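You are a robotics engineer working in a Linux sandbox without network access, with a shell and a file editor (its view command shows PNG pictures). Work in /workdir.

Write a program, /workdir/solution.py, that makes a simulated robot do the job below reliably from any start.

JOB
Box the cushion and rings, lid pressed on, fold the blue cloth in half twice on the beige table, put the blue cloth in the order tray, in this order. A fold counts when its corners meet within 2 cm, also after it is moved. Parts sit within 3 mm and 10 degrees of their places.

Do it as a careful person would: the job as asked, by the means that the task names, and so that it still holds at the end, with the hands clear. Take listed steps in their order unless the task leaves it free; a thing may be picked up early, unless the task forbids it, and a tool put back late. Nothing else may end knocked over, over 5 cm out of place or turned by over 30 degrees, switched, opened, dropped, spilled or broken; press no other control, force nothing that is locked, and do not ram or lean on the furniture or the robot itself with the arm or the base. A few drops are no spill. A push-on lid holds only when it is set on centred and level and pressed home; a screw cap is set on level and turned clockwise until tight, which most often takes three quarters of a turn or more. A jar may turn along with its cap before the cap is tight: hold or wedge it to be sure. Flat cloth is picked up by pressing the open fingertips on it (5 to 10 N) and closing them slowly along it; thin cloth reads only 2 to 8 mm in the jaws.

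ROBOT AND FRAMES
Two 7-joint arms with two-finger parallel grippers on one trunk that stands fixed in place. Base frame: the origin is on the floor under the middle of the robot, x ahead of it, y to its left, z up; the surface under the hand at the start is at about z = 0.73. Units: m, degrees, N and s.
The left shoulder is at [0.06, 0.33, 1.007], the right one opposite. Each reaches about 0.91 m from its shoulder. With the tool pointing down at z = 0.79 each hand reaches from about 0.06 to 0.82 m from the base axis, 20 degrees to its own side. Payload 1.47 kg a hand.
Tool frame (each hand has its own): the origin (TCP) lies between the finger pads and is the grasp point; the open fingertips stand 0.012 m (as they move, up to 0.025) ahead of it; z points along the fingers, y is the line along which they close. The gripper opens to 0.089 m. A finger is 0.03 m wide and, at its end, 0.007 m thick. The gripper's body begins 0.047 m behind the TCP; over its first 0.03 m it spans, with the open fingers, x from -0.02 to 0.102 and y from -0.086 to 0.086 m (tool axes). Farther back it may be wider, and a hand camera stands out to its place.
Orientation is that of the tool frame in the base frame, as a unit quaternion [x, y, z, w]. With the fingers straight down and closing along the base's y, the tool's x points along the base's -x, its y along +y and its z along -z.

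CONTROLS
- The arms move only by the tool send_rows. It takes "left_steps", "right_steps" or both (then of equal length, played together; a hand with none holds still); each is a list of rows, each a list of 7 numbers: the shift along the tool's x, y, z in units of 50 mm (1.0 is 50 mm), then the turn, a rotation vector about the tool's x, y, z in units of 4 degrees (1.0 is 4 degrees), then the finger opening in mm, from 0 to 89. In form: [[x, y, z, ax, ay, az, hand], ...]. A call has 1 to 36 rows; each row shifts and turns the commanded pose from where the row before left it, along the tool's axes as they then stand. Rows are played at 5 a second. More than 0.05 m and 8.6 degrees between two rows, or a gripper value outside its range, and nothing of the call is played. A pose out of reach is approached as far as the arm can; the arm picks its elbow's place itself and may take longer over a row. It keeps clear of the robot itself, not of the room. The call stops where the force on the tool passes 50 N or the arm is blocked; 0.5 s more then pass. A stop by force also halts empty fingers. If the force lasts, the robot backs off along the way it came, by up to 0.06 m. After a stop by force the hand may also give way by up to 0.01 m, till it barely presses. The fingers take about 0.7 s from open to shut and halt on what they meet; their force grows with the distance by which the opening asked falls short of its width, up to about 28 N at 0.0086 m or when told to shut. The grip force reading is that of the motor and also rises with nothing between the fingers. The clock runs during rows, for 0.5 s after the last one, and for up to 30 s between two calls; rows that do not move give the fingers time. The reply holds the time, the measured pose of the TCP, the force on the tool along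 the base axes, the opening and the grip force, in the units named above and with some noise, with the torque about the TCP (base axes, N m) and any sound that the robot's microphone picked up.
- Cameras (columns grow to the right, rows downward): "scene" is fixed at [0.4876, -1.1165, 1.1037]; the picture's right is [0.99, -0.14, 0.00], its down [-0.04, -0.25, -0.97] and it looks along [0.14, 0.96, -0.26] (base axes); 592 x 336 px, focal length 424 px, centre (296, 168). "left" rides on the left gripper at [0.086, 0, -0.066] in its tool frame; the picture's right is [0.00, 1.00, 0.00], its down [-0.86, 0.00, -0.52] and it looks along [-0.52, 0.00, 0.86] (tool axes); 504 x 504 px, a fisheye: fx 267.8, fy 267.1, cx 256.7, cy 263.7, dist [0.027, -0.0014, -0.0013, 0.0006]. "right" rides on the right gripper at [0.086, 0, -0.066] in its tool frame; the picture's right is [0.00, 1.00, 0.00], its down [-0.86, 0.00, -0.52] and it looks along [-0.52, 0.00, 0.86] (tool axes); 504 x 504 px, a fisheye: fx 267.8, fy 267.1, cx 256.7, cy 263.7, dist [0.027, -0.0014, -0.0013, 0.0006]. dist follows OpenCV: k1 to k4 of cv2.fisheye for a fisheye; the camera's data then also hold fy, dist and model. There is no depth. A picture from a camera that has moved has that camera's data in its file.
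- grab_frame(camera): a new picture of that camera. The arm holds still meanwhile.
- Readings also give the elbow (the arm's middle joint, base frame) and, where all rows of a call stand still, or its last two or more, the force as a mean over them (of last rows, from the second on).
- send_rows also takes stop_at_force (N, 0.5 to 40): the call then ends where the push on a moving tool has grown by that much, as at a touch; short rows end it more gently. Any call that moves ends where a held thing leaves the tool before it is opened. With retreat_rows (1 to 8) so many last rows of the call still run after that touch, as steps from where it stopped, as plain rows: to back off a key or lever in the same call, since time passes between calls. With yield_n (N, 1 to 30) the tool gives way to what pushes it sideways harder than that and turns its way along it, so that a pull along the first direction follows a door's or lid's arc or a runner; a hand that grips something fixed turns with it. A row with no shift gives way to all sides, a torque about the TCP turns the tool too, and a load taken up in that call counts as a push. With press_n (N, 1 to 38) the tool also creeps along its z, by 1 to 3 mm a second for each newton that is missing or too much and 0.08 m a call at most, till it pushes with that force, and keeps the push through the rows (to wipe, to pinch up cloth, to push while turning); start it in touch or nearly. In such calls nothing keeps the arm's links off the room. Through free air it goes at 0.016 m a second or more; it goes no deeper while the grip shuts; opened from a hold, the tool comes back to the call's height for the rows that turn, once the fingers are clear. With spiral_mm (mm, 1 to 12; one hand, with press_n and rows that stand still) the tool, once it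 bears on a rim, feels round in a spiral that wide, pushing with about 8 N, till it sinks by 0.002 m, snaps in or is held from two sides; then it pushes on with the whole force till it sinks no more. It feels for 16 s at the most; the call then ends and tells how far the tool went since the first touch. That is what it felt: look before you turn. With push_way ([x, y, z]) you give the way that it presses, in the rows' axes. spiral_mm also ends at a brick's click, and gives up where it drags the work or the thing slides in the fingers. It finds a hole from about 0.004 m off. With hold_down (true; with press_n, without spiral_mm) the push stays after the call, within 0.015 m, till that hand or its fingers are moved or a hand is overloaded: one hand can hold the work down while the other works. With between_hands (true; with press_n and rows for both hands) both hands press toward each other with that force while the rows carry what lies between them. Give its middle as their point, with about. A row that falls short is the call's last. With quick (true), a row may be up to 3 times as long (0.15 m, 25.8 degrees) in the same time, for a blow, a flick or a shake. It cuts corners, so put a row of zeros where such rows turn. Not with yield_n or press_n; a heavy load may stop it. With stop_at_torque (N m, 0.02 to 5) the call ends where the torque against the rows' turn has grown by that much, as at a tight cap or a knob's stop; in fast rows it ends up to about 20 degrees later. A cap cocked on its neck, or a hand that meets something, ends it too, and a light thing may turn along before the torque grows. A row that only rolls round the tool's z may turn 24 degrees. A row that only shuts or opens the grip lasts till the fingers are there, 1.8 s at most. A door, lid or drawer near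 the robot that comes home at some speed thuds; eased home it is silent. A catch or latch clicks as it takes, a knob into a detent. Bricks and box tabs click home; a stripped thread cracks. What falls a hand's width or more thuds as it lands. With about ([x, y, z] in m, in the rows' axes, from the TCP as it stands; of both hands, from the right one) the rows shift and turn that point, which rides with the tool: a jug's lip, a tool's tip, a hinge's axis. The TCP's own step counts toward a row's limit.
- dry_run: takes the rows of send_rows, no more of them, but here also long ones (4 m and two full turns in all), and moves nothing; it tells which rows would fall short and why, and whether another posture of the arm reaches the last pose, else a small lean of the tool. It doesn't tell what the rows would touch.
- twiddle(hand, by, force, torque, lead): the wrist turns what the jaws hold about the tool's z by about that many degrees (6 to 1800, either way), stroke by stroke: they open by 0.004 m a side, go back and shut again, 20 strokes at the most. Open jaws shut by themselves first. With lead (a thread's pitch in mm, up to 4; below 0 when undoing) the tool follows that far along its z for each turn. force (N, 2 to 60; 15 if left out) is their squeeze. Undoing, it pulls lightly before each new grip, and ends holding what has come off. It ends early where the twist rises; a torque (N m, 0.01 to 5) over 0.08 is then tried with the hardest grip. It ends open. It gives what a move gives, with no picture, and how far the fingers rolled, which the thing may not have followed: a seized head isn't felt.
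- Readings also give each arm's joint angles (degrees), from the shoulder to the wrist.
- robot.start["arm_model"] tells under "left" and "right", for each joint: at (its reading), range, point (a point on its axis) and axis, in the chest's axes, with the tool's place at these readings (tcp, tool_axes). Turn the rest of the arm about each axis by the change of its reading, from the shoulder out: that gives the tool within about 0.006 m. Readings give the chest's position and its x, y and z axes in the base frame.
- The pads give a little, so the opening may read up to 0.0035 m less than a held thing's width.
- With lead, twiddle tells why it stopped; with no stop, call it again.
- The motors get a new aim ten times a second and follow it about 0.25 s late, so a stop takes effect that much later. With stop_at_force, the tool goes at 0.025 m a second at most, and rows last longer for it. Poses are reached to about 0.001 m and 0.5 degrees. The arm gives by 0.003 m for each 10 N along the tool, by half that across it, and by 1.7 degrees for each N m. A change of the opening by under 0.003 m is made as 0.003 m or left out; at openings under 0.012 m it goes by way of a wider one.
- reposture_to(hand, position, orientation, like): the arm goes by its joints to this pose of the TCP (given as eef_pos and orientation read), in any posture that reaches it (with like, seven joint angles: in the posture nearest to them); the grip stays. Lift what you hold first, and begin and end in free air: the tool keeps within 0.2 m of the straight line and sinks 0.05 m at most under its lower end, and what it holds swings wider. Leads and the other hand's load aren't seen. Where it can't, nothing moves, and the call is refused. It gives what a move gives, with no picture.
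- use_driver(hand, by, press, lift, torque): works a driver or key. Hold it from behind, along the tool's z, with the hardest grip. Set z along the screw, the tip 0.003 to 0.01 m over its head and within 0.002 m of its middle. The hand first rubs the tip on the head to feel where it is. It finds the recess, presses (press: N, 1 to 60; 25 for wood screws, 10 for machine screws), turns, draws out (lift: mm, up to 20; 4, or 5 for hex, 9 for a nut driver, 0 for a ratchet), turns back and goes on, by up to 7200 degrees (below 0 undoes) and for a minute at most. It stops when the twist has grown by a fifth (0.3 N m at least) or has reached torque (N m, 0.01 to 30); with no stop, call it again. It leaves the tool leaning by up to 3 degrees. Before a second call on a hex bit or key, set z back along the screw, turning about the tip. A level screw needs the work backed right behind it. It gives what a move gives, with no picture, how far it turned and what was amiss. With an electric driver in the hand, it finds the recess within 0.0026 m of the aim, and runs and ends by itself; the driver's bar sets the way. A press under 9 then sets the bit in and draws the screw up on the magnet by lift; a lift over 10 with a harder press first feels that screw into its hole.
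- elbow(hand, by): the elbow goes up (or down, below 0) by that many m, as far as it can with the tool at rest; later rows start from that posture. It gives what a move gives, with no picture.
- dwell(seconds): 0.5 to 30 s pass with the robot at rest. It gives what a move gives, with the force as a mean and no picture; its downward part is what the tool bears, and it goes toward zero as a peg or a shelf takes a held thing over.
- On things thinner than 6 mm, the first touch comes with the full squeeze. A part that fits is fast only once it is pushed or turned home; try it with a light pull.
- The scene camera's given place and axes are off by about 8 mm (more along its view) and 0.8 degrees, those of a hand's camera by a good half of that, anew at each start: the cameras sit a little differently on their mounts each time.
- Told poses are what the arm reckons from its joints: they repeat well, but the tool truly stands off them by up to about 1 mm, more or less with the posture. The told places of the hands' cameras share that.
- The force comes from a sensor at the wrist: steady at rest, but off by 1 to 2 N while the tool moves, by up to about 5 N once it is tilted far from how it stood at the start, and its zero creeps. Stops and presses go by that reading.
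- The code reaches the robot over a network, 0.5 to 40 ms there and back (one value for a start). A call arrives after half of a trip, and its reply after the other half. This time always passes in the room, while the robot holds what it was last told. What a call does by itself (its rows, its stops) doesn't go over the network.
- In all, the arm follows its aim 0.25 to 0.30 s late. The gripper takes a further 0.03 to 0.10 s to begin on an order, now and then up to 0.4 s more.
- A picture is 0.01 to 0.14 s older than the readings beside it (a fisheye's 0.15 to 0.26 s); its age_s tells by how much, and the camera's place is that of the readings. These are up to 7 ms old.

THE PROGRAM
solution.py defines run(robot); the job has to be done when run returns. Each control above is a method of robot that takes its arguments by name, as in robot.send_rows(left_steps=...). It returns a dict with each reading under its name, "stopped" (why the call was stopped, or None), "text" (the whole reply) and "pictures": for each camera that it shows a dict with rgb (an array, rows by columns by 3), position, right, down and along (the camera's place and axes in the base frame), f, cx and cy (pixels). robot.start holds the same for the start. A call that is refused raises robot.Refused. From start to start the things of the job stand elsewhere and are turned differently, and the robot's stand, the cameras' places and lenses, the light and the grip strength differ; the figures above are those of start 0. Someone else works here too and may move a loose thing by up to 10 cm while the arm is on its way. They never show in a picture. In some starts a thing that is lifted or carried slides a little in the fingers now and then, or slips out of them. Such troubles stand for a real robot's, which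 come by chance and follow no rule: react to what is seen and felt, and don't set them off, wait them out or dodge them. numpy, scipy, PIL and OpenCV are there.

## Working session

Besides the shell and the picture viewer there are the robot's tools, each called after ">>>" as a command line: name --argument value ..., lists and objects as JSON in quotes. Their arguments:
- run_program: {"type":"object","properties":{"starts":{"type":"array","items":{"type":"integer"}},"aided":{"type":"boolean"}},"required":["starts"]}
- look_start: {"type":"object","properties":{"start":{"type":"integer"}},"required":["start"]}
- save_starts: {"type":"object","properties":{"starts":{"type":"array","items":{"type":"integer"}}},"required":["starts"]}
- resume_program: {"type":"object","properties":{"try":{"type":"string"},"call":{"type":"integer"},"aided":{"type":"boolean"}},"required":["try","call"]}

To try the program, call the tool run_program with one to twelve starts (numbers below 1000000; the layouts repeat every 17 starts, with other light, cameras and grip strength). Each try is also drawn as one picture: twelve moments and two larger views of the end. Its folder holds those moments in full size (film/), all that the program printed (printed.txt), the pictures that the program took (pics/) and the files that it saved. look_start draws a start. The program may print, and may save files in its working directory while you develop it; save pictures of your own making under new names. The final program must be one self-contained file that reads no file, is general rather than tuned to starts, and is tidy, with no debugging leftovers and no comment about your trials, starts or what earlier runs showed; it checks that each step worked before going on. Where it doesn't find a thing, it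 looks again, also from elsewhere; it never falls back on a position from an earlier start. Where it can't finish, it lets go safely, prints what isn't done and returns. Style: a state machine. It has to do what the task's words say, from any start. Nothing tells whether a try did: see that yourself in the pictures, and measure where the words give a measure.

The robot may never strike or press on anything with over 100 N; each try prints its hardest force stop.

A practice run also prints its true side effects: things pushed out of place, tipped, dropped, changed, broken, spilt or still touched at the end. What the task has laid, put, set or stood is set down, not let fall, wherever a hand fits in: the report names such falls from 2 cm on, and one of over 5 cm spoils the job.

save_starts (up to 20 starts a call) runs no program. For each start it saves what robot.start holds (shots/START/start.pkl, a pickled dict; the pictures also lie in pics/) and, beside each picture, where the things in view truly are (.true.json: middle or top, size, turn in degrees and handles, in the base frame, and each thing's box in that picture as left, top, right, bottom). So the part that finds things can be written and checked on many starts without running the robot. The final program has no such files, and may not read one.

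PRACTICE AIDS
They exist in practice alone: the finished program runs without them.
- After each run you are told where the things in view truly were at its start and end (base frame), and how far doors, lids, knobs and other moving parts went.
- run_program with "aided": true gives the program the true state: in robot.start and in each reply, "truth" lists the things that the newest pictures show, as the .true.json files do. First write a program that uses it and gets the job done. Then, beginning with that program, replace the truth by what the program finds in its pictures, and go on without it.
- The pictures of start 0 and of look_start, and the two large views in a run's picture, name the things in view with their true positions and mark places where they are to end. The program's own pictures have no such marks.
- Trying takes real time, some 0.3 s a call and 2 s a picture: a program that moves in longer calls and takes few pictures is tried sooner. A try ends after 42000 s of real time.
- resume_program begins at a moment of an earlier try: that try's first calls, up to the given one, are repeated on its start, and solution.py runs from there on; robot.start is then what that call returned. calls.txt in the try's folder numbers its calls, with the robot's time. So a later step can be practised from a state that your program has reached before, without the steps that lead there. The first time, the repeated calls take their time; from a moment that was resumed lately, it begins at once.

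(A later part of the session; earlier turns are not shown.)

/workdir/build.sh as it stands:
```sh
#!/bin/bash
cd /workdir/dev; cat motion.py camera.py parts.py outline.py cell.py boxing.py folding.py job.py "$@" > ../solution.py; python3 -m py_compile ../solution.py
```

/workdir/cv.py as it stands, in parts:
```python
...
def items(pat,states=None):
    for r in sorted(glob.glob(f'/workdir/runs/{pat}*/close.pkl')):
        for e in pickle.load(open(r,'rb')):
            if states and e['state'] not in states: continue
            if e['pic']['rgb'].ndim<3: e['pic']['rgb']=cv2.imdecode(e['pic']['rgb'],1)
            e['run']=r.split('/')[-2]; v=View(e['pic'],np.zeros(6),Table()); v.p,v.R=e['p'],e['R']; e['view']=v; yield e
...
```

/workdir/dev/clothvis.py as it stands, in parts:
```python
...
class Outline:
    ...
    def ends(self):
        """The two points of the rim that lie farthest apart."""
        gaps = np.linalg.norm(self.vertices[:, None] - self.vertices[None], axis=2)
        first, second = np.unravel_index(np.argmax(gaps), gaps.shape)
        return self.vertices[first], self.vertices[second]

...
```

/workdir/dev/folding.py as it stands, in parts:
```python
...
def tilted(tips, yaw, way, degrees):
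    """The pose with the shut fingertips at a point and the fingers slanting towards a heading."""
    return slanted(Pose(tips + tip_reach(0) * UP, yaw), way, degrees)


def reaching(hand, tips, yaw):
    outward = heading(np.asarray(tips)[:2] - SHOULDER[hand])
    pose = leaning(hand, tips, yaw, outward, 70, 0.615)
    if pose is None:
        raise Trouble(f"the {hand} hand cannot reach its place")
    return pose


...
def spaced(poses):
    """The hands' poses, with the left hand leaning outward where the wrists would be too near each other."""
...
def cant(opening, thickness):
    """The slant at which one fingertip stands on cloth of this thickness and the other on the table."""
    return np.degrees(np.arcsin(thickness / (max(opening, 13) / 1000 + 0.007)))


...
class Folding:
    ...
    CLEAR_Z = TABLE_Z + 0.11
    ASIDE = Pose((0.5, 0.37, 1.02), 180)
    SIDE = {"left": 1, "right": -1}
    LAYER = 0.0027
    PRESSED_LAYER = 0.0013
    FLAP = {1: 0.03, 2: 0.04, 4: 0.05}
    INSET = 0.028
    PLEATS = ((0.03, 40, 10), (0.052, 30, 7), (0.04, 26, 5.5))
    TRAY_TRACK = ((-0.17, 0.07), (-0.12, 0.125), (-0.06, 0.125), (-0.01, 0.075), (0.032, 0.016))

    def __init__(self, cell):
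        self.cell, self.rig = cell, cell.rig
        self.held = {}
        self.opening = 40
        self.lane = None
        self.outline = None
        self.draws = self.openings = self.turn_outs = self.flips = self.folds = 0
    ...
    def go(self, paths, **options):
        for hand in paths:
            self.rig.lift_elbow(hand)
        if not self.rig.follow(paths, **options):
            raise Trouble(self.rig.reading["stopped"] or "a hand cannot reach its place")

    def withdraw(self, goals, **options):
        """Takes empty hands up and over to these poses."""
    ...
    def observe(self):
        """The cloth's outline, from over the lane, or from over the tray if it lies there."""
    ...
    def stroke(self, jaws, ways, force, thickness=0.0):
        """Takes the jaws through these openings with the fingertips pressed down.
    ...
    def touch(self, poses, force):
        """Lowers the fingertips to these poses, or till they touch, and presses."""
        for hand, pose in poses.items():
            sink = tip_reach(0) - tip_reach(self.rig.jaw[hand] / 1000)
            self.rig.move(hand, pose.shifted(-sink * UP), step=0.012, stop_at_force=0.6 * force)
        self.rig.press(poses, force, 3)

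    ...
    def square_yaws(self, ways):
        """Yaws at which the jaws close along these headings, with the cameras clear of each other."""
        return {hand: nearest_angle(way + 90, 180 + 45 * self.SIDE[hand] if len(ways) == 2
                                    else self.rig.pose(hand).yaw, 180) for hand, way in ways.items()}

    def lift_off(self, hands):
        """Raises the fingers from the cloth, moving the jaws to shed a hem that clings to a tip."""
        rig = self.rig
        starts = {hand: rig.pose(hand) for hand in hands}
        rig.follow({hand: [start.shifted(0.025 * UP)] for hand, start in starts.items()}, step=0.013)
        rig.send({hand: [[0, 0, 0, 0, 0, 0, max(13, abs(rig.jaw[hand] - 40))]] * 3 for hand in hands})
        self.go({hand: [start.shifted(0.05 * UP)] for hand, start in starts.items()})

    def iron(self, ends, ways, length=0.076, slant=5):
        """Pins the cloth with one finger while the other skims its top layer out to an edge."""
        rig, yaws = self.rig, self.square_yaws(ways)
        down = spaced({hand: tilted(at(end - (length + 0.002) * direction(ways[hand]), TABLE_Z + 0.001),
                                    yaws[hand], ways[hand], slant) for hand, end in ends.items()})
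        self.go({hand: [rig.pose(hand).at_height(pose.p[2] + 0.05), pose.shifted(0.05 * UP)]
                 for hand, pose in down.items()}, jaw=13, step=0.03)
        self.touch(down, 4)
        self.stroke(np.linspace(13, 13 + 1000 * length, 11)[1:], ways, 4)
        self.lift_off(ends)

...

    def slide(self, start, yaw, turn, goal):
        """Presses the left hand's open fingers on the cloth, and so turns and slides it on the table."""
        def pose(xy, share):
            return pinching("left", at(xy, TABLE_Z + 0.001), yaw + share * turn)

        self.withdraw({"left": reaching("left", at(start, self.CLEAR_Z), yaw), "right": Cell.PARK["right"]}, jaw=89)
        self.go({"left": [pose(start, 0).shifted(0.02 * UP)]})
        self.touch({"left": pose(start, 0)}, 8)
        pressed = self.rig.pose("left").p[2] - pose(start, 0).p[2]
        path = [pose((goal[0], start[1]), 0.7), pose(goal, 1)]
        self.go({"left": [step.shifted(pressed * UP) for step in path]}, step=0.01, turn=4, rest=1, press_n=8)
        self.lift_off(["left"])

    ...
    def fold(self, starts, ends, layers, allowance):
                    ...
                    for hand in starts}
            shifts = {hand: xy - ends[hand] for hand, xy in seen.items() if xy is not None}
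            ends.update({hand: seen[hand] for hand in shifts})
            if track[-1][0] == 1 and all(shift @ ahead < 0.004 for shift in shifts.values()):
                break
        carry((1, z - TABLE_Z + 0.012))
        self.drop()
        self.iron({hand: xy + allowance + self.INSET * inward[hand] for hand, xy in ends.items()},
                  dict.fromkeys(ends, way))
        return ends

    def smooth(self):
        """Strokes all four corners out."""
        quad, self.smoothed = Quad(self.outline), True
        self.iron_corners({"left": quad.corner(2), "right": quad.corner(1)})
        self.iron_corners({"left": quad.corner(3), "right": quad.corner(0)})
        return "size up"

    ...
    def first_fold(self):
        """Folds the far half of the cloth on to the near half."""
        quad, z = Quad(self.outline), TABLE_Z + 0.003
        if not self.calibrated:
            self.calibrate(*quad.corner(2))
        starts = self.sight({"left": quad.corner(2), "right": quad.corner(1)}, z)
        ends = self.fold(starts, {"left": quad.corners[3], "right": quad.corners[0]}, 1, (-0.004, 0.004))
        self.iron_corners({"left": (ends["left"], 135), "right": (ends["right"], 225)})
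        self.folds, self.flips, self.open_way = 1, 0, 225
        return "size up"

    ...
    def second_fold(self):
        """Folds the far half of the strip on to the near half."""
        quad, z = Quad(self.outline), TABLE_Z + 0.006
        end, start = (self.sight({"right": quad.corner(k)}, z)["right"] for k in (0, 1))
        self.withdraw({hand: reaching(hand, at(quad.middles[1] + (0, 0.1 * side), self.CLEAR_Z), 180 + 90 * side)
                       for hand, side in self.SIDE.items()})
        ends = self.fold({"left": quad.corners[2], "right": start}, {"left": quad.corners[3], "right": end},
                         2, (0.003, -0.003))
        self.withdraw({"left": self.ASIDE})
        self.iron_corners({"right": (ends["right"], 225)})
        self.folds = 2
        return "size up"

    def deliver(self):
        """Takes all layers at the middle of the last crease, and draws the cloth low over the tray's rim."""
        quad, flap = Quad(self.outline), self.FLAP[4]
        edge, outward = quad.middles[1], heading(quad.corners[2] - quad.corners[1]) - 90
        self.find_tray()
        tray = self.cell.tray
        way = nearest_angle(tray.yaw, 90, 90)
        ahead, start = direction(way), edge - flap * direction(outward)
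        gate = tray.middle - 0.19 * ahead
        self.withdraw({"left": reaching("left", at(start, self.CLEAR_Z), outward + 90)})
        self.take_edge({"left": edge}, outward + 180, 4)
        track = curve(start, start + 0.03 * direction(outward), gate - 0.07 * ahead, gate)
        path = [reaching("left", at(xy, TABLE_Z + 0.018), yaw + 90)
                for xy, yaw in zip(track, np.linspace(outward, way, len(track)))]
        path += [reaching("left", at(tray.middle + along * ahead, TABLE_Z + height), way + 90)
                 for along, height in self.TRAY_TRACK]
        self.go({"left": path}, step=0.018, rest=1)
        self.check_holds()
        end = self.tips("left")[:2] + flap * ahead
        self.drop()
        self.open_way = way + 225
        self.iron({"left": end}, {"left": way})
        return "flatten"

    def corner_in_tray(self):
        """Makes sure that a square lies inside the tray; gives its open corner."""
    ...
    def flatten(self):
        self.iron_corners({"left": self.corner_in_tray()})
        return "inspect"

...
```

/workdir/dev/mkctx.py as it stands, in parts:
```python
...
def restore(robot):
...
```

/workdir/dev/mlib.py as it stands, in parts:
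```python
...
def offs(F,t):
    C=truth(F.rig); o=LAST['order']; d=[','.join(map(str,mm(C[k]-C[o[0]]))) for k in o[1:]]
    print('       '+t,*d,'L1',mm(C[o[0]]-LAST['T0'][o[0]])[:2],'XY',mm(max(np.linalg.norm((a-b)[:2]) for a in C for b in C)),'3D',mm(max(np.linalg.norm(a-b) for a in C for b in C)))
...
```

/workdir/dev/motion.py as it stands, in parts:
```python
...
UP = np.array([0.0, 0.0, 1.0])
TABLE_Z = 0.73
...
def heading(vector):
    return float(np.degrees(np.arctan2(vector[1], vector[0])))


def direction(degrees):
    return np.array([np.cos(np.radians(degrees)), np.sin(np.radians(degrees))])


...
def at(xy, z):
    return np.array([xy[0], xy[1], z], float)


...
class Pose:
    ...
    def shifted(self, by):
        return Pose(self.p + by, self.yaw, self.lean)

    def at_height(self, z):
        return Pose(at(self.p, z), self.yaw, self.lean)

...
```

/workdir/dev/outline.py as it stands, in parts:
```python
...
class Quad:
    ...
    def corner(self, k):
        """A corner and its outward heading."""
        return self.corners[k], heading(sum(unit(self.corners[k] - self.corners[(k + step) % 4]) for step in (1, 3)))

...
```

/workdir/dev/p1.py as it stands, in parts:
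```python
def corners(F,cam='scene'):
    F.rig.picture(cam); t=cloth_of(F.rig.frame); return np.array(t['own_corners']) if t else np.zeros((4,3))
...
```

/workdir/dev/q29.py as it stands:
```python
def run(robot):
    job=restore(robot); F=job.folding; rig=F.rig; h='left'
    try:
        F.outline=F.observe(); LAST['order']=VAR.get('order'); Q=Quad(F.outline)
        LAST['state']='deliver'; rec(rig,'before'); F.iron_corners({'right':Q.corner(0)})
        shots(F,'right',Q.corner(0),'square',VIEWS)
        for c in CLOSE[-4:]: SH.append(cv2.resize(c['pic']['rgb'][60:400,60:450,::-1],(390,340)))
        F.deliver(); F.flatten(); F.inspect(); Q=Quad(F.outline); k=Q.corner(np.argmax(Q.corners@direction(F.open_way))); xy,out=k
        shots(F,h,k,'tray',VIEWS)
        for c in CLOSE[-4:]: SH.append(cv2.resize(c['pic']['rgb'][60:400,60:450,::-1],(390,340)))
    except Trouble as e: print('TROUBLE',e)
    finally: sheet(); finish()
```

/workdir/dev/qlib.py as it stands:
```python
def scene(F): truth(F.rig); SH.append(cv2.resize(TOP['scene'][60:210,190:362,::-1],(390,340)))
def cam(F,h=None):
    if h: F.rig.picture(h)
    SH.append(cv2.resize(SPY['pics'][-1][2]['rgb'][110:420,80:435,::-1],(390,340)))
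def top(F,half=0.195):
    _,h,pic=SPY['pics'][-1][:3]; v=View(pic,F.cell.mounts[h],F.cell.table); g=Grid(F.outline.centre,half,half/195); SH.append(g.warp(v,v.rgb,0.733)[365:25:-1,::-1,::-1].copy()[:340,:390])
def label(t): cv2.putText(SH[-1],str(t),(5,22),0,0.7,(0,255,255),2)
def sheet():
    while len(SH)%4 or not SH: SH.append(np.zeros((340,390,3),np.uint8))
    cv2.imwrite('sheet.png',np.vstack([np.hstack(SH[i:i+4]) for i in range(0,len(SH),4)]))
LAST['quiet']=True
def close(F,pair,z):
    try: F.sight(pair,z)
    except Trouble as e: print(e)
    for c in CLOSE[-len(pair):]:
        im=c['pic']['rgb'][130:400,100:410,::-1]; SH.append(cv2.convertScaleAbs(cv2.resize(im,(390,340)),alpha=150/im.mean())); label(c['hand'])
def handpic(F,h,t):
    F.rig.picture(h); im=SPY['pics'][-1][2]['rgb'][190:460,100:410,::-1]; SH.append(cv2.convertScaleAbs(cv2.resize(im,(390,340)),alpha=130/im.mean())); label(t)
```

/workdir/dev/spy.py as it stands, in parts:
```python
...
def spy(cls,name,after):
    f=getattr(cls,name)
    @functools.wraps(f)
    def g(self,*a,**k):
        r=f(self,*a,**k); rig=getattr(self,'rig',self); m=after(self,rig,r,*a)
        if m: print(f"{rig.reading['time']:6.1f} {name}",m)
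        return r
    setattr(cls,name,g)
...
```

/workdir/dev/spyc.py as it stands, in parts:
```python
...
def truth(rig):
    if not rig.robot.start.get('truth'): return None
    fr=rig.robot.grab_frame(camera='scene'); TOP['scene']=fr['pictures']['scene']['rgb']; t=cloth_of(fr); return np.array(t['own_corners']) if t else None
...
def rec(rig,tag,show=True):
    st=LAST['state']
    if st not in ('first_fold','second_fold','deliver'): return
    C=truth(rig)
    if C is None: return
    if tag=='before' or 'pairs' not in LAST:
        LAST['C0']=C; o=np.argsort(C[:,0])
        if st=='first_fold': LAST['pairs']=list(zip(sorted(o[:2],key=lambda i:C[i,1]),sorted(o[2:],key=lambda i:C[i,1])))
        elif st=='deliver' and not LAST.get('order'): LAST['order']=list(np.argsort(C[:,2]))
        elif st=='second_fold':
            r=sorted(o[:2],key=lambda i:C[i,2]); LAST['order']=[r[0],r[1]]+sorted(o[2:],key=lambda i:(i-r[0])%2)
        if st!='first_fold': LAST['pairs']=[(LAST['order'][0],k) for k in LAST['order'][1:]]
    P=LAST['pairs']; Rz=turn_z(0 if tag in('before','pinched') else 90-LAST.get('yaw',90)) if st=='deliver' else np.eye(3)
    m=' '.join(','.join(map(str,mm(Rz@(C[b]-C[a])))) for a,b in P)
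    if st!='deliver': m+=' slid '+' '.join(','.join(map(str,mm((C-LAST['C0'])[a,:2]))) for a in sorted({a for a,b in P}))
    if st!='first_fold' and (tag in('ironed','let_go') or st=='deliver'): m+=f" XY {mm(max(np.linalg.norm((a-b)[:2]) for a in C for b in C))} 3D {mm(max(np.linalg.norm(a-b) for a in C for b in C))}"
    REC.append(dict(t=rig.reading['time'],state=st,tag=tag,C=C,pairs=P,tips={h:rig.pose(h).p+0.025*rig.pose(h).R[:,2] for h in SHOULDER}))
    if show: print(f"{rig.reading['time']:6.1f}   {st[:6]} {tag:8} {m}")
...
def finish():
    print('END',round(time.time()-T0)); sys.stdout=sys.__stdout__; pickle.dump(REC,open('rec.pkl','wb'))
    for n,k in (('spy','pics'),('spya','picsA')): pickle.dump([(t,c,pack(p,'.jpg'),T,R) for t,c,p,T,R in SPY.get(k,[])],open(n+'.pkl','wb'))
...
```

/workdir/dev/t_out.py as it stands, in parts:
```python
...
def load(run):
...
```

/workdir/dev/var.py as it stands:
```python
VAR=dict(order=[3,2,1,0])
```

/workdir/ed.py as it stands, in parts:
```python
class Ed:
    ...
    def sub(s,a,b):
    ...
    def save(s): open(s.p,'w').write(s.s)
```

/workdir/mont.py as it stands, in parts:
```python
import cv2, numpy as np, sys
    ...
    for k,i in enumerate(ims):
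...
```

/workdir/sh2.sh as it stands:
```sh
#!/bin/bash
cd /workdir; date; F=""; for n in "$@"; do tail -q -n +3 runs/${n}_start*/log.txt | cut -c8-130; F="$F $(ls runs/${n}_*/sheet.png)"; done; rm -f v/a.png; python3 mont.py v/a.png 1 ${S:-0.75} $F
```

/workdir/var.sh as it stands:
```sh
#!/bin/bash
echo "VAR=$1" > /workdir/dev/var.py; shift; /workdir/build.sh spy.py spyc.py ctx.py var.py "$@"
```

View /workdir/v/a.png

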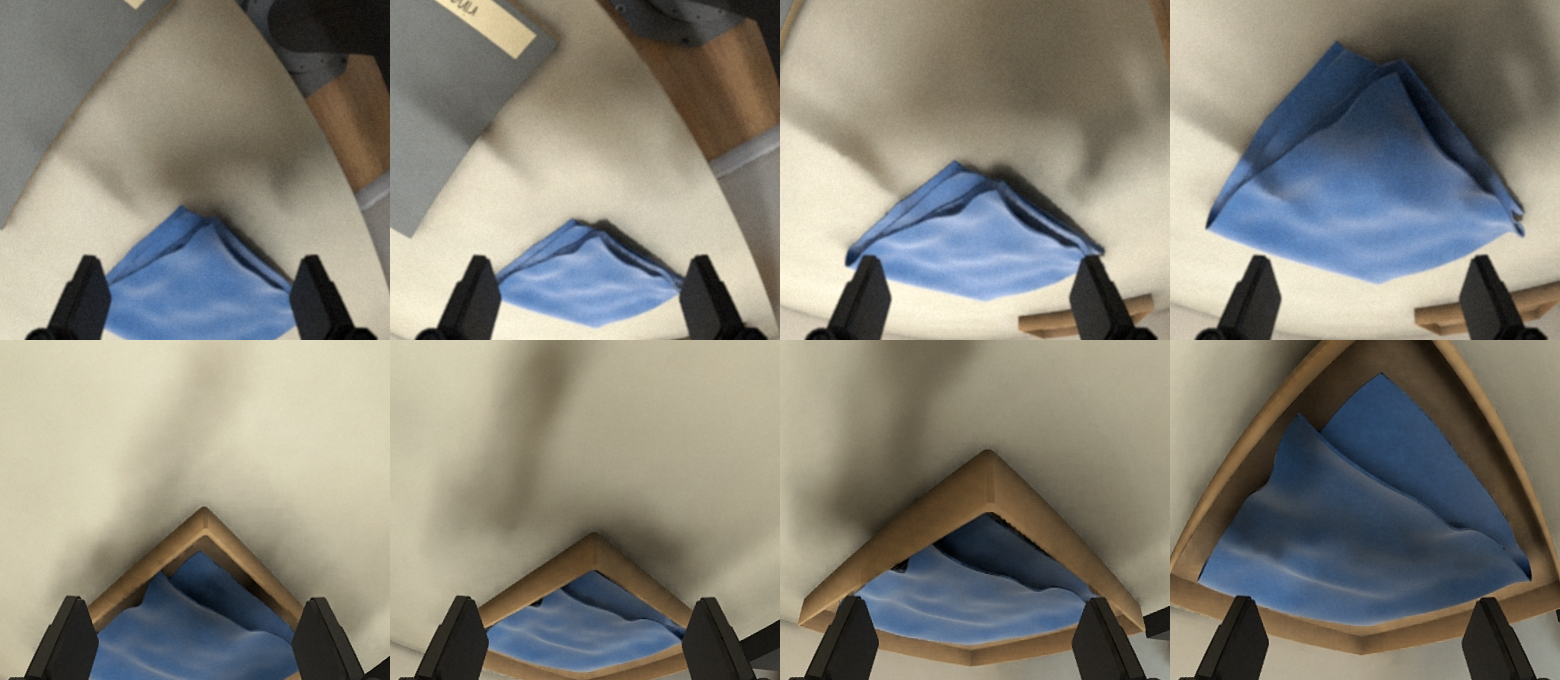

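```bash
cd /workdir && python3 -c "
import pickle,numpy as np
np.set_printoptions(suppress=True,precision=1,linewidth=200)
for n in (116,117):
  for r in pickle.load(open(f'runs/{n}_start92/rec.pkl','rb'))[:12]:
    C=r['C'][[3,2,1,0]]; t=r['tips']['left']
    print(r['tag'],(t*1000).round(), [((c)*1000).round().astype(int).tolist() for c in C])
"; grep -n "press_n" runs/117_start92/calls.txt | tail -12 | cut -c1-220; cat dev/spy.py | head -40
```

```text
before [433.  89. 838.] [[347, -6, 731], [346, -2, 737], [336, 9, 745], [339, 13, 748]]
pinched [431.  89. 741.] [[336, -5, 731], [335, -1, 737], [326, 11, 745], [330, 13, 748]]
landed [448. 523. 745.] [[506, 413, 735], [509, 418, 740], [498, 419, 753], [506, 427, 751]]
dropped [448. 524. 791.] [[506, 412, 735], [508, 417, 740], [498, 418, 753], [505, 425, 751]]
stroked [451. 534. 728.] [[504, 408, 735], [505, 413, 741], [495, 415, 753], [502, 420, 751]]
ironed [451. 534. 779.] [[504, 408, 735], [506, 413, 741], [495, 414, 753], [503, 420, 751]]
final [451. 534. 779.] [[504, 408, 735], [506, 413, 741], [495, 414, 753], [503, 420, 751]]
stroked [480. 441. 725.] [[506, 406, 735], [508, 410, 740], [497, 407, 749], [506, 414, 747]]
ironed [481. 441. 775.] [[506, 406, 735], [508, 410, 740], [497, 407, 749], [506, 415, 747]]
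stroked [495. 423. 737.] [[508, 406, 735], [510, 411, 735], [498, 404, 738], [509, 415, 737]]
ironed [494. 423. 787.] [[507, 406, 735], [509, 411, 740], [498, 407, 749], [507, 415, 747]]
stroked [476. 448. 736.] [[508, 407, 735], [510, 411, 740], [499, 408, 748], [507, 417, 748]]
before [500. 370. 995.] [[347, -6, 731], [346, -2, 737], [336, 9, 745], [339, 13, 748]]
stroked [500. 370. 995.] [[345, -10, 731], [343, -6, 736], [330, 6, 741], [334, 8, 743]]
ironed [500. 370. 995.] [[344, -10, 731], [342, -7, 736], [329, 5, 741], [333, 7, 742]]
before [432.  90. 838.] [[344, -10, 731], [342, -7, 736], [329, 5, 741], [333, 7, 742]]
pinched [429.  90. 740.] [[336, -10, 731], [335, -7, 736], [322, 5, 741], [326, 7, 742]]
landed [449. 524. 746.] [[502, 404, 735], [503, 408, 740], [489, 404, 747], [496, 411, 749]]
dropped [447. 523. 790.] [[502, 404, 735], [503, 408, 740], [489, 404, 748], [496, 411, 749]]
stroked [452. 534. 728.] [[502, 404, 735], [503, 407, 741], [489, 407, 749], [505, 424, 748]]
ironed [451. 535. 778.] [[503, 404, 735], [503, 407, 741], [490, 407, 749], [506, 424, 747]]
final [482. 436. 774.] [[508, 393, 735], [509, 394, 737], [513, 372, 738], [527, 392, 745]]


# ---- debugging (development only) ----
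import sys, time, pickle, functools
T0=time.time(); SPY={'pics':[]}
NAMES={'box':'ring box','lid':'ring box lid','cushion':'ring cushion','ring':'copper ring'}
def thing(r,name): return [t for t in (r.get('truth') or []) if t['name']==name]
def vs(rig,b):
    if b is None: return 'None'
    T=thing(getattr(rig,'frame',{}),NAMES[b.shape.name]); s=f'{b.shape.name} {b.p.round(4)} yaw {b.yaw:.1f} tilt {b.tilt:.1f} sup {b.support:.2f}'
    if T:
        t=min(T,key=lambda t:np.linalg.norm(t['centre']-b.p)); s+=f" err {((b.p-t['centre'])*1000).round(1)} {(b.yaw-t['yaw']+90)%180-90:.1f} truetilt {t['tilt']}"
    return s
def spy(cls,name,after):
    f=getattr(cls,name)
    @functools.wraps(f)
    def g(self,*a,**k):
        r=f(self,*a,**k); rig=getattr(self,'rig',self); m=after(self,rig,r,*a)
        if m: print(f"{rig.reading['time']:6.1f} {name}",m)
        return r
    setattr(cls,name,g)
def _send(s,rig,r,*a):
    R=rig.reading; x={k:v for k,v in R.items() if 'as much as was asked' not in str(v) and not k.startswith(('left_','right_','chest','left joints','right joints','stops so','hardest')) and k not in('time','stopped','text','pictures','truth')}
    st=R['stopped'] if R['stopped'] and 'as much as was asked' not in R['stopped'] else ''
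    return f'{x} {st}' if x or st else None
spy(Rig,'send',_send)
def _pic(s,rig,r,*a):
    SPY['pics'].append((rig.reading['time'],a[0],r,rig.frame.get('truth'),{k:v for k,v in rig.reading.items() if k not in('pictures','truth','text')}))
spy(Rig,'picture',_pic)
spy(Rig,'shut',lambda s,rig,r,h,*a:f"w {rig.width(h)} F {rig.reading[h+'_grasp_force']}")
spy(Boxing,'measure',lambda s,rig,r,*a:vs(rig,r))
spy(Boxing,'see_held',lambda s,rig,r,*a:vs(rig,r)+f" inhand {(rig.pose('right').R.T@(r.p-rig.pose('right').p)*1000).round(1)} was {(a[0].p*1000).round(1)}")
spy(Boxing,'find_box',lambda s,rig,r,*a:vs(rig,s.box))
spy(Boxing,'sink',lambda s,rig,r,*a:f"short {r*1000:.1f} off {((rig.pose('right').p-a[0].p)[:2]*1000).round(1)} stop {rig.stopped}")
spy(Boxing,'enter_by_corner',lambda s,rig,r,*a:f"stop {rig.stopped} F {rig.force('right')}")
spy(Boxing,'empty_pockets',lambda s,rig,r,*a:str(r))
spy(Boxing,'free_place',lambda s,rig,r,*a:str(r))
spy(Boxing,'calibrate',lambda s,rig,r,*a:f'{(s.cell.mounts["right"][:3]*1000).round(1)} {np.degrees(s.cell.mounts["right"][3:]).round(2)}')
```

```bash
cd /workdir && python3 - <<'E'
import pickle,glob,json,numpy as np
for st in ('first_fold','second_fold'):
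  print(st); out=[]
  for f in sorted(glob.glob('runs/105*/rec.pkl')):
    R=pickle.load(open(f,'rb')); I=[r for r in R if r['state']==st and r['tag'] in('dropped','ironed')]
    for a,b,c in zip(I,I[1:],I[2:]):
        if (a['tag'],b['tag'],c['tag'])==('dropped','ironed','ironed'):
            z=lambda r:'/'.join(str(int(round((r['C'][j,0]-r['C'][i,0])*1000))) for i,j in r['pairs'][-2:])
            out.append(f"{z(a)}>{z(b)}")
  print('  '.join(out))
E
tail -32 runs/117_start92/calls.txt | cut -c1-150 | head -20
```

```text
first_fold
4/2>5/-1  3/17>4/11  18/6>15/6  3/11>4/0  9/19>6/15  24/2>15/2  21/-1>17/-2  20/13>17/9  -3/19>-2/18  11/15>11/6  18/-4>16/-11  21/-27>-13/-28  18/14>14/7  -3/12>-3/10  39/53>-29/-10  8/7>8/6  18/2>17/3  12/1>5/1
second_fold
-3/7>-5/-6  -4/13>-4/4  6/4>-3/-2  -2/25>-4/22  -5/30>-5/17  5/28>-2/17  -7/4>-8/-4  -3/22>-6/-3  4/23>4/13  -18/10>-23/-4  -4/10>-9/0  -8/-3>-12/-9  3/46>-3/-2
426 656.3 s send_rows
427 657.2 s send_rows
428 657.2 s grab_frame
429 658.2 s send_rows
430 659.3 s send_rows
431 661.4 s reposture_to
432 662.1 s send_rows
433 664.5 s reposture_to
434 666.2 s send_rows
435 666.2 s grab_frame
436 667.9 s send_rows
437 669.4 s send_rows
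438 672.0 s send_rows
439 673.2 s send_rows
440 675.7 s send_rows
441 676.7 s send_rows
442 678.2 s send_rows
443 679.0 s send_rows
444 679.0 s grab_frame
445 679.9 s send_rows
```

```bash
cd /workdir && cat > dev/q30.py <<'E'
def iron2(F,ends,ways,thick,first=20,slant=0,force=4):
    rig,yaws=F.rig,F.square_yaws(ways)
    down=spaced({h:tilted(at(e-(0.0845-first/2000)*direction(ways[h]),TABLE_Z+0.001),yaws[h],ways[h],slant+cant(first,thick)) for h,e in ends.items()})
    F.go({h:[rig.pose(h).at_height(max(rig.pose(h).p[2],p.p[2]+0.05)),p.shifted(0.05*UP)] for h,p in down.items()},jaw=first,step=0.03)
    F.touch(down,force); F.stroke(np.linspace(first,89,11)[1:],ways,force,thick); F.lift_off(ends)
def run(robot):
    job=restore(robot); F=job.folding; rig=F.rig; h='right'
    try:
        F.outline=F.observe(); LAST['order']=VAR.get('order'); LAST['T0']=truth(rig); offs(F,'start')
        for kw in VAR['tests']:
            print('      ',kw)
            for k,(dx,dy,way) in enumerate(((0,0,225),(0,0.035,180),(0.035,0,270),(0.004,0.004,225))):
                xy=truth(rig)[:,:2].min(0)+(dx,dy)
                if k==0: F.withdraw({h:reaching(h,at(xy+0.04,F.CLEAR_Z),135)})
                iron2(F,{h:xy},{h:way},**kw); offs(F,str(way))
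            F.outline=F.observe(); top(F,0.13)
    except Trouble as e: print('TROUBLE',e)
    finally: sheet(); finish()
E
./var.sh "dict(order=[3,2,1,0],tests=[dict(thick=0.007),dict(thick=0.0052),dict(thick=0.0035),dict(thick=0,slant=5,first=13)])" qlib.py mlib.py full.py q30.py
```

```text
(no output)
```

>>> resume_program --try "105_start92" --call 373 --aided true

```text
start 92: the program ran to its end; ended at 612 s after 26 calls; force stops 0; side effects: none; picture: runs/118_start92/film.png
truly, at the start (base frame, m): ring box middle [0.479, -0.032, 0.738], turned 5.0 degrees; ring cushion middle [0.529, -0.284, 0.747], turned -161.0 degrees; copper ring middle [0.385, -0.2, 0.75], turned -110.0 degrees; copper ring middle [0.526, -0.119, 0.741], turned -130.0 degrees; copper ring middle [0.311, -0.214, 0.75], turned 80.0 degrees; ring box lid middle [0.51, -0.215, 0.751], turned 177.0 degrees; blue cloth middle [0.482, 0.215, 0.746], its own corners [[0.531, 0.117, 0.731], [0.491, 0.215, 0.731], [0.406, 0.355, 0.731], [0.553, 0.213, 0.731]], 26% lying open; beige table top [0.646, 0.152, 0.73], turned 90.0 degrees; order tray top [0.44, 0.492, 0.734], turned -105.0 degrees; grey work board middle [0.38, -0.213, 0.737], turned -84.0 degrees; order tray middle [0.44, 0.492, 0.744], turned -105.0 degrees
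truly, at the end (base frame, m): ring box middle [0.692, -0.252, 0.738], turned -2.0 degrees; ring box lid middle [0.692, -0.252, 0.762], turned 178.0 degrees; blue cloth middle [0.403, 0.083, 0.735], its own corners [[0.334, 0.012, 0.747], [0.332, 0.009, 0.744], [0.343, -0.002, 0.737], [0.344, -0.006, 0.731]], 26% lying open; beige table top [0.646, 0.152, 0.73], turned 90.0 degrees; order tray top [0.44, 0.492, 0.734], turned -105.0 degrees; grey work board middle [0.38, -0.213, 0.737], turned -84.0 degrees; order tray middle [0.44, 0.492, 0.744], turned -105.0 degrees
```

```bash
cd /workdir && S=0.8 ./sh2.sh 118 | grep -v "observe"
```

```text
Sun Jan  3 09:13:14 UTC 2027
start -1,4,6 -11,15,14 -8,19,17 L1 [0, 0] XY 21 3D 27
{'thick': 0.007}
225 -1,4,6 -11,16,14 -10,18,16 L1 [-2, -1] XY 21 3D 26
180 -1,4,6 -12,15,13 -10,18,16 L1 [-3, 0] XY 21 3D 26
send {'right hand out of reach, approached as far as the arm can': 'row 12 (row 12: joint 7 at its end (1 is at the shoulde
 a hand cannot reach its place
```

```bash
cd /workdir && sed -i 's/if k==0: F.withdraw/if k!=1: F.withdraw/' dev/q30.py && ./var.sh "dict(order=[3,2,1,0],tests=[dict(thick=0.0052),dict(thick=0.0035),dict(thick=0,slant=5,first=13),dict(thick=0,slant=2,first=13)])" qlib.py mlib.py full.py q30.py
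```

```text
(no output)
```

>>> resume_program --try "105_start92" --call 373 --aided true

```text
start 92: the program ran to its end; ended at 815 s after 185 calls; force stops 0; side effects: none; picture: runs/119_start92/film.png
truly, at the start (base frame, m): ring box middle [0.479, -0.032, 0.738], turned 5.0 degrees; ring cushion middle [0.529, -0.284, 0.747], turned -161.0 degrees; copper ring middle [0.385, -0.2, 0.75], turned -110.0 degrees; copper ring middle [0.526, -0.119, 0.741], turned -130.0 degrees; copper ring middle [0.311, -0.214, 0.75], turned 80.0 degrees; ring box lid middle [0.51, -0.215, 0.751], turned 177.0 degrees; blue cloth middle [0.482, 0.215, 0.746], its own corners [[0.531, 0.117, 0.731], [0.491, 0.215, 0.731], [0.406, 0.355, 0.731], [0.553, 0.213, 0.731]], 26% lying open; beige table top [0.646, 0.152, 0.73], turned 90.0 degrees; order tray top [0.44, 0.492, 0.734], turned -105.0 degrees; grey work board middle [0.38, -0.213, 0.737], turned -84.0 degrees; order tray middle [0.44, 0.492, 0.744], turned -105.0 degrees
truly, at the end (base frame, m): ring box middle [0.692, -0.252, 0.738], turned -2.0 degrees; ring box lid middle [0.692, -0.252, 0.762], turned 178.0 degrees; blue cloth middle [0.398, 0.075, 0.735], its own corners [[0.325, 0.003, 0.742], [0.323, 0.003, 0.741], [0.336, -0.01, 0.737], [0.337, -0.014, 0.731]], 27% lying open; beige table top [0.646, 0.152, 0.73], turned 90.0 degrees; order tray top [0.44, 0.492, 0.734], turned -105.0 degrees; order tray middle [0.44, 0.492, 0.744], turned -105.0 degrees; grey work board middle [0.38, -0.213, 0.737], turned -84.0 degrees
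```

```bash
cd /workdir && S=0.8 ./sh2.sh 119 | grep -v "observe"
```

```text
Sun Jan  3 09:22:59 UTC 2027
start -1,4,6 -11,15,14 -8,19,17 L1 [0, 0] XY 21 3D 27
{'thick': 0.0052}
225 -1,3,6 -12,15,13 -10,18,15 L1 [-2, -1] XY 21 3D 25
180 -1,3,6 -13,15,12 -11,18,14 L1 [-2, -1] XY 21 3D 25
270 -1,4,6 -13,15,12 -11,18,14 L1 [-2, -1] XY 21 3D 25
225 -2,3,6 -14,14,12 -11,16,15 L1 [-3, -2] XY 20 3D 25
{'thick': 0.0035}
225 -1,4,6 -14,15,11 -12,17,13 L1 [-5, -4] XY 21 3D 25
180 -1,3,6 -14,15,10 -12,16,13 L1 [-5, -3] XY 21 3D 24
270 -2,3,6 -15,14,10 -12,16,13 L1 [-3, -6] XY 21 3D 24
225 -1,3,6 -14,15,10 -12,16,13 L1 [-5, -6] XY 21 3D 24
{'thick': 0, 'slant': 5, 'first': 13}
225 -1,3,6 -14,15,10 -12,16,13 L1 [-5, -5] XY 21 3D 24
180 -1,3,6 -14,15,10 -12,16,13 L1 [-4, -6] XY 21 3D 24
270 -2,3,6 -15,14,10 -13,15,13 L1 [-2, -6] XY 21 3D 24
225 -1,3,6 -14,15,10 -12,16,13 L1 [-2, -6] XY 21 3D 24
{'thick': 0, 'slant': 2, 'first': 13}
225 -2,4,5 -15,15,10 -13,16,12 L1 [-5, -9] XY 21 3D 24
180 -1,3,6 -14,15,10 -13,16,12 L1 [-6, -8] XY 21 3D 24
270 -2,4,6 -15,16,10 -14,18,12 L1 [-7, -7] XY 23 3D 26
225 -1,4,6 -14,17,10 -12,17,11 L1 [-10, -8] XY 22 3D 24
```

```bash
cd /workdir && python3 - <<'E'
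import pickle,cv2,numpy as np
from mont import mont
P=pickle.load(open('runs/117_start92/spy.pkl','rb'))
print([(round(p[0]),p[1][0]) for p in P])
L=[cv2.imdecode(p[2]['rgb'],1)[100:400,100:400,::-1] for p in P if p[1]=='left'][1:3]
import glob
L+=[cv2.resize(cv2.imread(f),(480,300)) for f in sorted(glob.glob('runs/117_start92/film/*'))[-3:-2]]
cv2.imwrite('v/a.png',cv2.resize(np.hstack(L),None,fx=1.3,fy=1.3))
E
sed -n '400,428p' runs/117_start92/calls.txt | tr '\n' ';' | sed 's/send_rows/s/g'; grep -v "^$" runs/117_start92/log.txt | tail -5 | cut -c1-200
```

```text
[(583, 'r'), (600, 'r'), (602, 'r'), (604, 'r'), (608, 'r'), (609, 'r'), (617, 'l'), (666, 'l'), (682, 'l'), (685, 'l'), (686, 'l'), (687, 'l'), (689, 'l'), (690, 'l')]
400 610.2 s s;401 611.3 s s;402 612.8 s reposture_to;403 617.1 s s;404 617.1 s grab_frame;405 619.9 s s;406 619.9 s grab_frame;407 621.1 s s;408 623.0 s s;409 624.1 s s;410 627.5 s s;411 628.6 s s;412 628.6 s grab_frame;413 636.4 s s;414 638.5 s s;415 638.5 s grab_frame;416 644.1 s s;417 645.4 s s;418 646.6 s s;419 646.6 s grab_frame;420 647.5 s s;421 650.1 s s;422 651.3 s s;423 653.8 s s;424 653.8 s grab_frame;425 654.8 s s;426 656.3 s s;427 657.2 s s;428 657.2 s grab_frame; 646.6   delive dropped  4,0,5 -3,13,13 5,8,14 XY 15 3D 18
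 657.2   delive ironed   3,1,6 0,13,14 20,2,12 XY 23 3D 24
 679.0   delive final    1,-1,2 -19,-10,3 4,-19,10 XY 24 3D 25
 681.9 inspect top2 cover 0.32 true [21, 25, 22, 2] quad [171, 178, 161, 165] flaw 14 in tray -0.006
END 322
```

View /workdir/v/a.png

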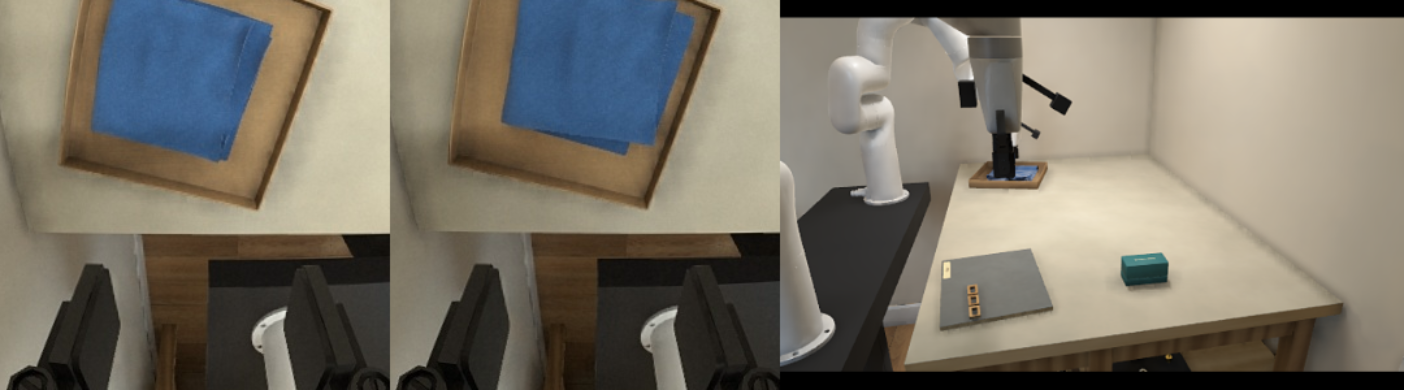

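```bash
cd /workdir && python3 - <<'E'
from ed import Ed
e=Ed('folding.py')
s=open('dev/folding.py').read()
a=s.index("    def iron(self"); b=s.index("    def slide(self")
e.sub(s[a:b],'''    def iron(self, ends, ways, gap=0.004):
        """Pins the cloth with one finger while the other, a gap higher, skims its top layer out to an edge."""
        rig, yaws = self.rig, self.square_yaws(ways)
        down = spaced({hand: tilted(at(end - 0.073 * direction(ways[hand]), TABLE_Z + 0.001),
                                    yaws[hand], ways[hand], cant(22, gap)) for hand, end in ends.items()})
        self.go({hand: [rig.pose(hand).at_height(pose.p[2] + 0.05), pose.shifted(0.05 * UP)]
                 for hand, pose in down.items()}, jaw=22, step=0.03)
        self.touch(down, 5)
        self.stroke(np.linspace(22, 89, 10)[1:], ways, 5, gap)
        self.lift_off(ends)

    def iron_corners(self, corners, gap):
        """Strokes corners out, each given as its place and its outward heading."""
        ends, ways = ({hand: corner[k] for hand, corner in corners.items()} for k in (0, 1))
        yaws = self.square_yaws(ways)
        self.withdraw({hand: reaching(hand, at(ends[hand] - 0.04 * direction(ways[hand]), self.CLEAR_Z), yaws[hand])
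                       for hand in corners}, jaw=22)
        self.iron(ends, ways, gap)

''')
e.sub("                  dict.fromkeys(ends, way))\n        return ends","                  dict.fromkeys(ends, way), 0.0015 + 0.002 * layers)\n        return ends")
e.sub('"right": quad.corner(1)})\n        self.iron_corners','"right": quad.corner(1)}, 0.002)\n        self.iron_corners')
e.sub('"right": quad.corner(0)})','"right": quad.corner(0)}, 0.002)')
e.sub('135), "right": (ends["right"], 225)})','135), "right": (ends["right"], 225)}, 0.0025)')
e.sub('({"right": (ends["right"], 225)})','({"right": (ends["right"], 225)}, 0.004)')
e.sub('self.corner_in_tray()})','self.corner_in_tray()}, 0.004)')
e.sub('{"left": end}, {"left": way})','{"left": end}, {"left": way}, 0.009)')
e.sub("(0.032, 0.016))","(0.036, 0.016))")
e.save()
s=open('dev/spyc.py').read()
s=s.replace("if st not in ('first_fold','second_fold','deliver'): return","if st=='flatten': st='deliver'\n    if st not in ('first_fold','second_fold','deliver'): return").replace("'second_fold','deliver'):\n    if hasattr","'second_fold','deliver','flatten'):\n    if hasattr")
open('dev/spyc.py','w').write(s)
E
sed -i "s/Q.corner(0)})/Q.corner(0)},0.004)/; /shots(F,'right'/,+1d" dev/q29.py; ./var.sh "dict(order=[3,2,1,0])" qlib.py mlib.py full.py q29.py
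```

```text
(no output)
```

>>> resume_program --try "105_start92" --call 373 --aided true

```text
start 92: the program ran to its end; ended at 673 s after 72 calls; force stops 0; side effects: none; picture: runs/120_start92/film.png
truly, at the start (base frame, m): ring box middle [0.479, -0.032, 0.738], turned 5.0 degrees; ring cushion middle [0.529, -0.284, 0.747], turned -161.0 degrees; copper ring middle [0.385, -0.2, 0.75], turned -110.0 degrees; copper ring middle [0.526, -0.119, 0.741], turned -130.0 degrees; copper ring middle [0.311, -0.214, 0.75], turned 80.0 degrees; ring box lid middle [0.51, -0.215, 0.751], turned 177.0 degrees; blue cloth middle [0.482, 0.215, 0.746], its own corners [[0.531, 0.117, 0.731], [0.491, 0.215, 0.731], [0.406, 0.355, 0.731], [0.553, 0.213, 0.731]], 26% lying open; beige table top [0.646, 0.152, 0.73], turned 90.0 degrees; order tray top [0.44, 0.492, 0.734], turned -105.0 degrees; grey work board middle [0.38, -0.213, 0.737], turned -84.0 degrees; order tray middle [0.44, 0.492, 0.744], turned -105.0 degrees
truly, at the end (base frame, m): ring box middle [0.692, -0.252, 0.738], turned -2.0 degrees; ring box lid middle [0.692, -0.252, 0.762], turned 178.0 degrees; blue cloth middle [0.448, 0.503, 0.739], its own corners [[0.508, 0.425, 0.746], [0.499, 0.414, 0.75], [0.511, 0.417, 0.741], [0.51, 0.414, 0.735]], 26% lying open; beige table top [0.646, 0.152, 0.73], turned 90.0 degrees; order tray top [0.44, 0.492, 0.734], turned -105.0 degrees; order tray middle [0.44, 0.492, 0.744], turned -105.0 degrees; grey work board middle [0.38, -0.213, 0.737], turned -84.0 degrees
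```

```bash
cd /workdir && S=1 ./sh2.sh 120 | grep -v "observe"
```

```text
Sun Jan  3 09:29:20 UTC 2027
  delive before   -1,4,6 -11,15,14 -8,19,17 XY 21 3D 27
  delive ironed   -1,3,6 -14,15,11 -11,18,13 XY 21 3D 25
  delive before   -1,3,6 -14,15,11 -11,18,13 XY 21 3D 25
  delive pinched  -1,3,6 -14,15,11 -6,15,13 XY 21 3D 23
pinch l 6.0mm 20N
  delive dropped  4,0,6 -3,10,14 6,7,14 XY 12 3D 17
  delive ironed   4,0,6 -2,10,15 12,5,13 XY 14 3D 18
  delive ironed   3,0,6 -3,11,15 10,5,11 XY 14 3D 19
  delive final    3,0,6 -3,11,15 10,5,11 XY 14 3D 19
inspect top2 cover 0.29 true [16, 15, 15, 7] quad [166, 159, 163, 155] flaw 5 in tray -0.022
```

```bash
cd /workdir && ./build.sh spy.py spyc.py full.py && df -h /workdir | tail -1
```

```text
/dev/vda        252G  7.5G   74G  10% /
```

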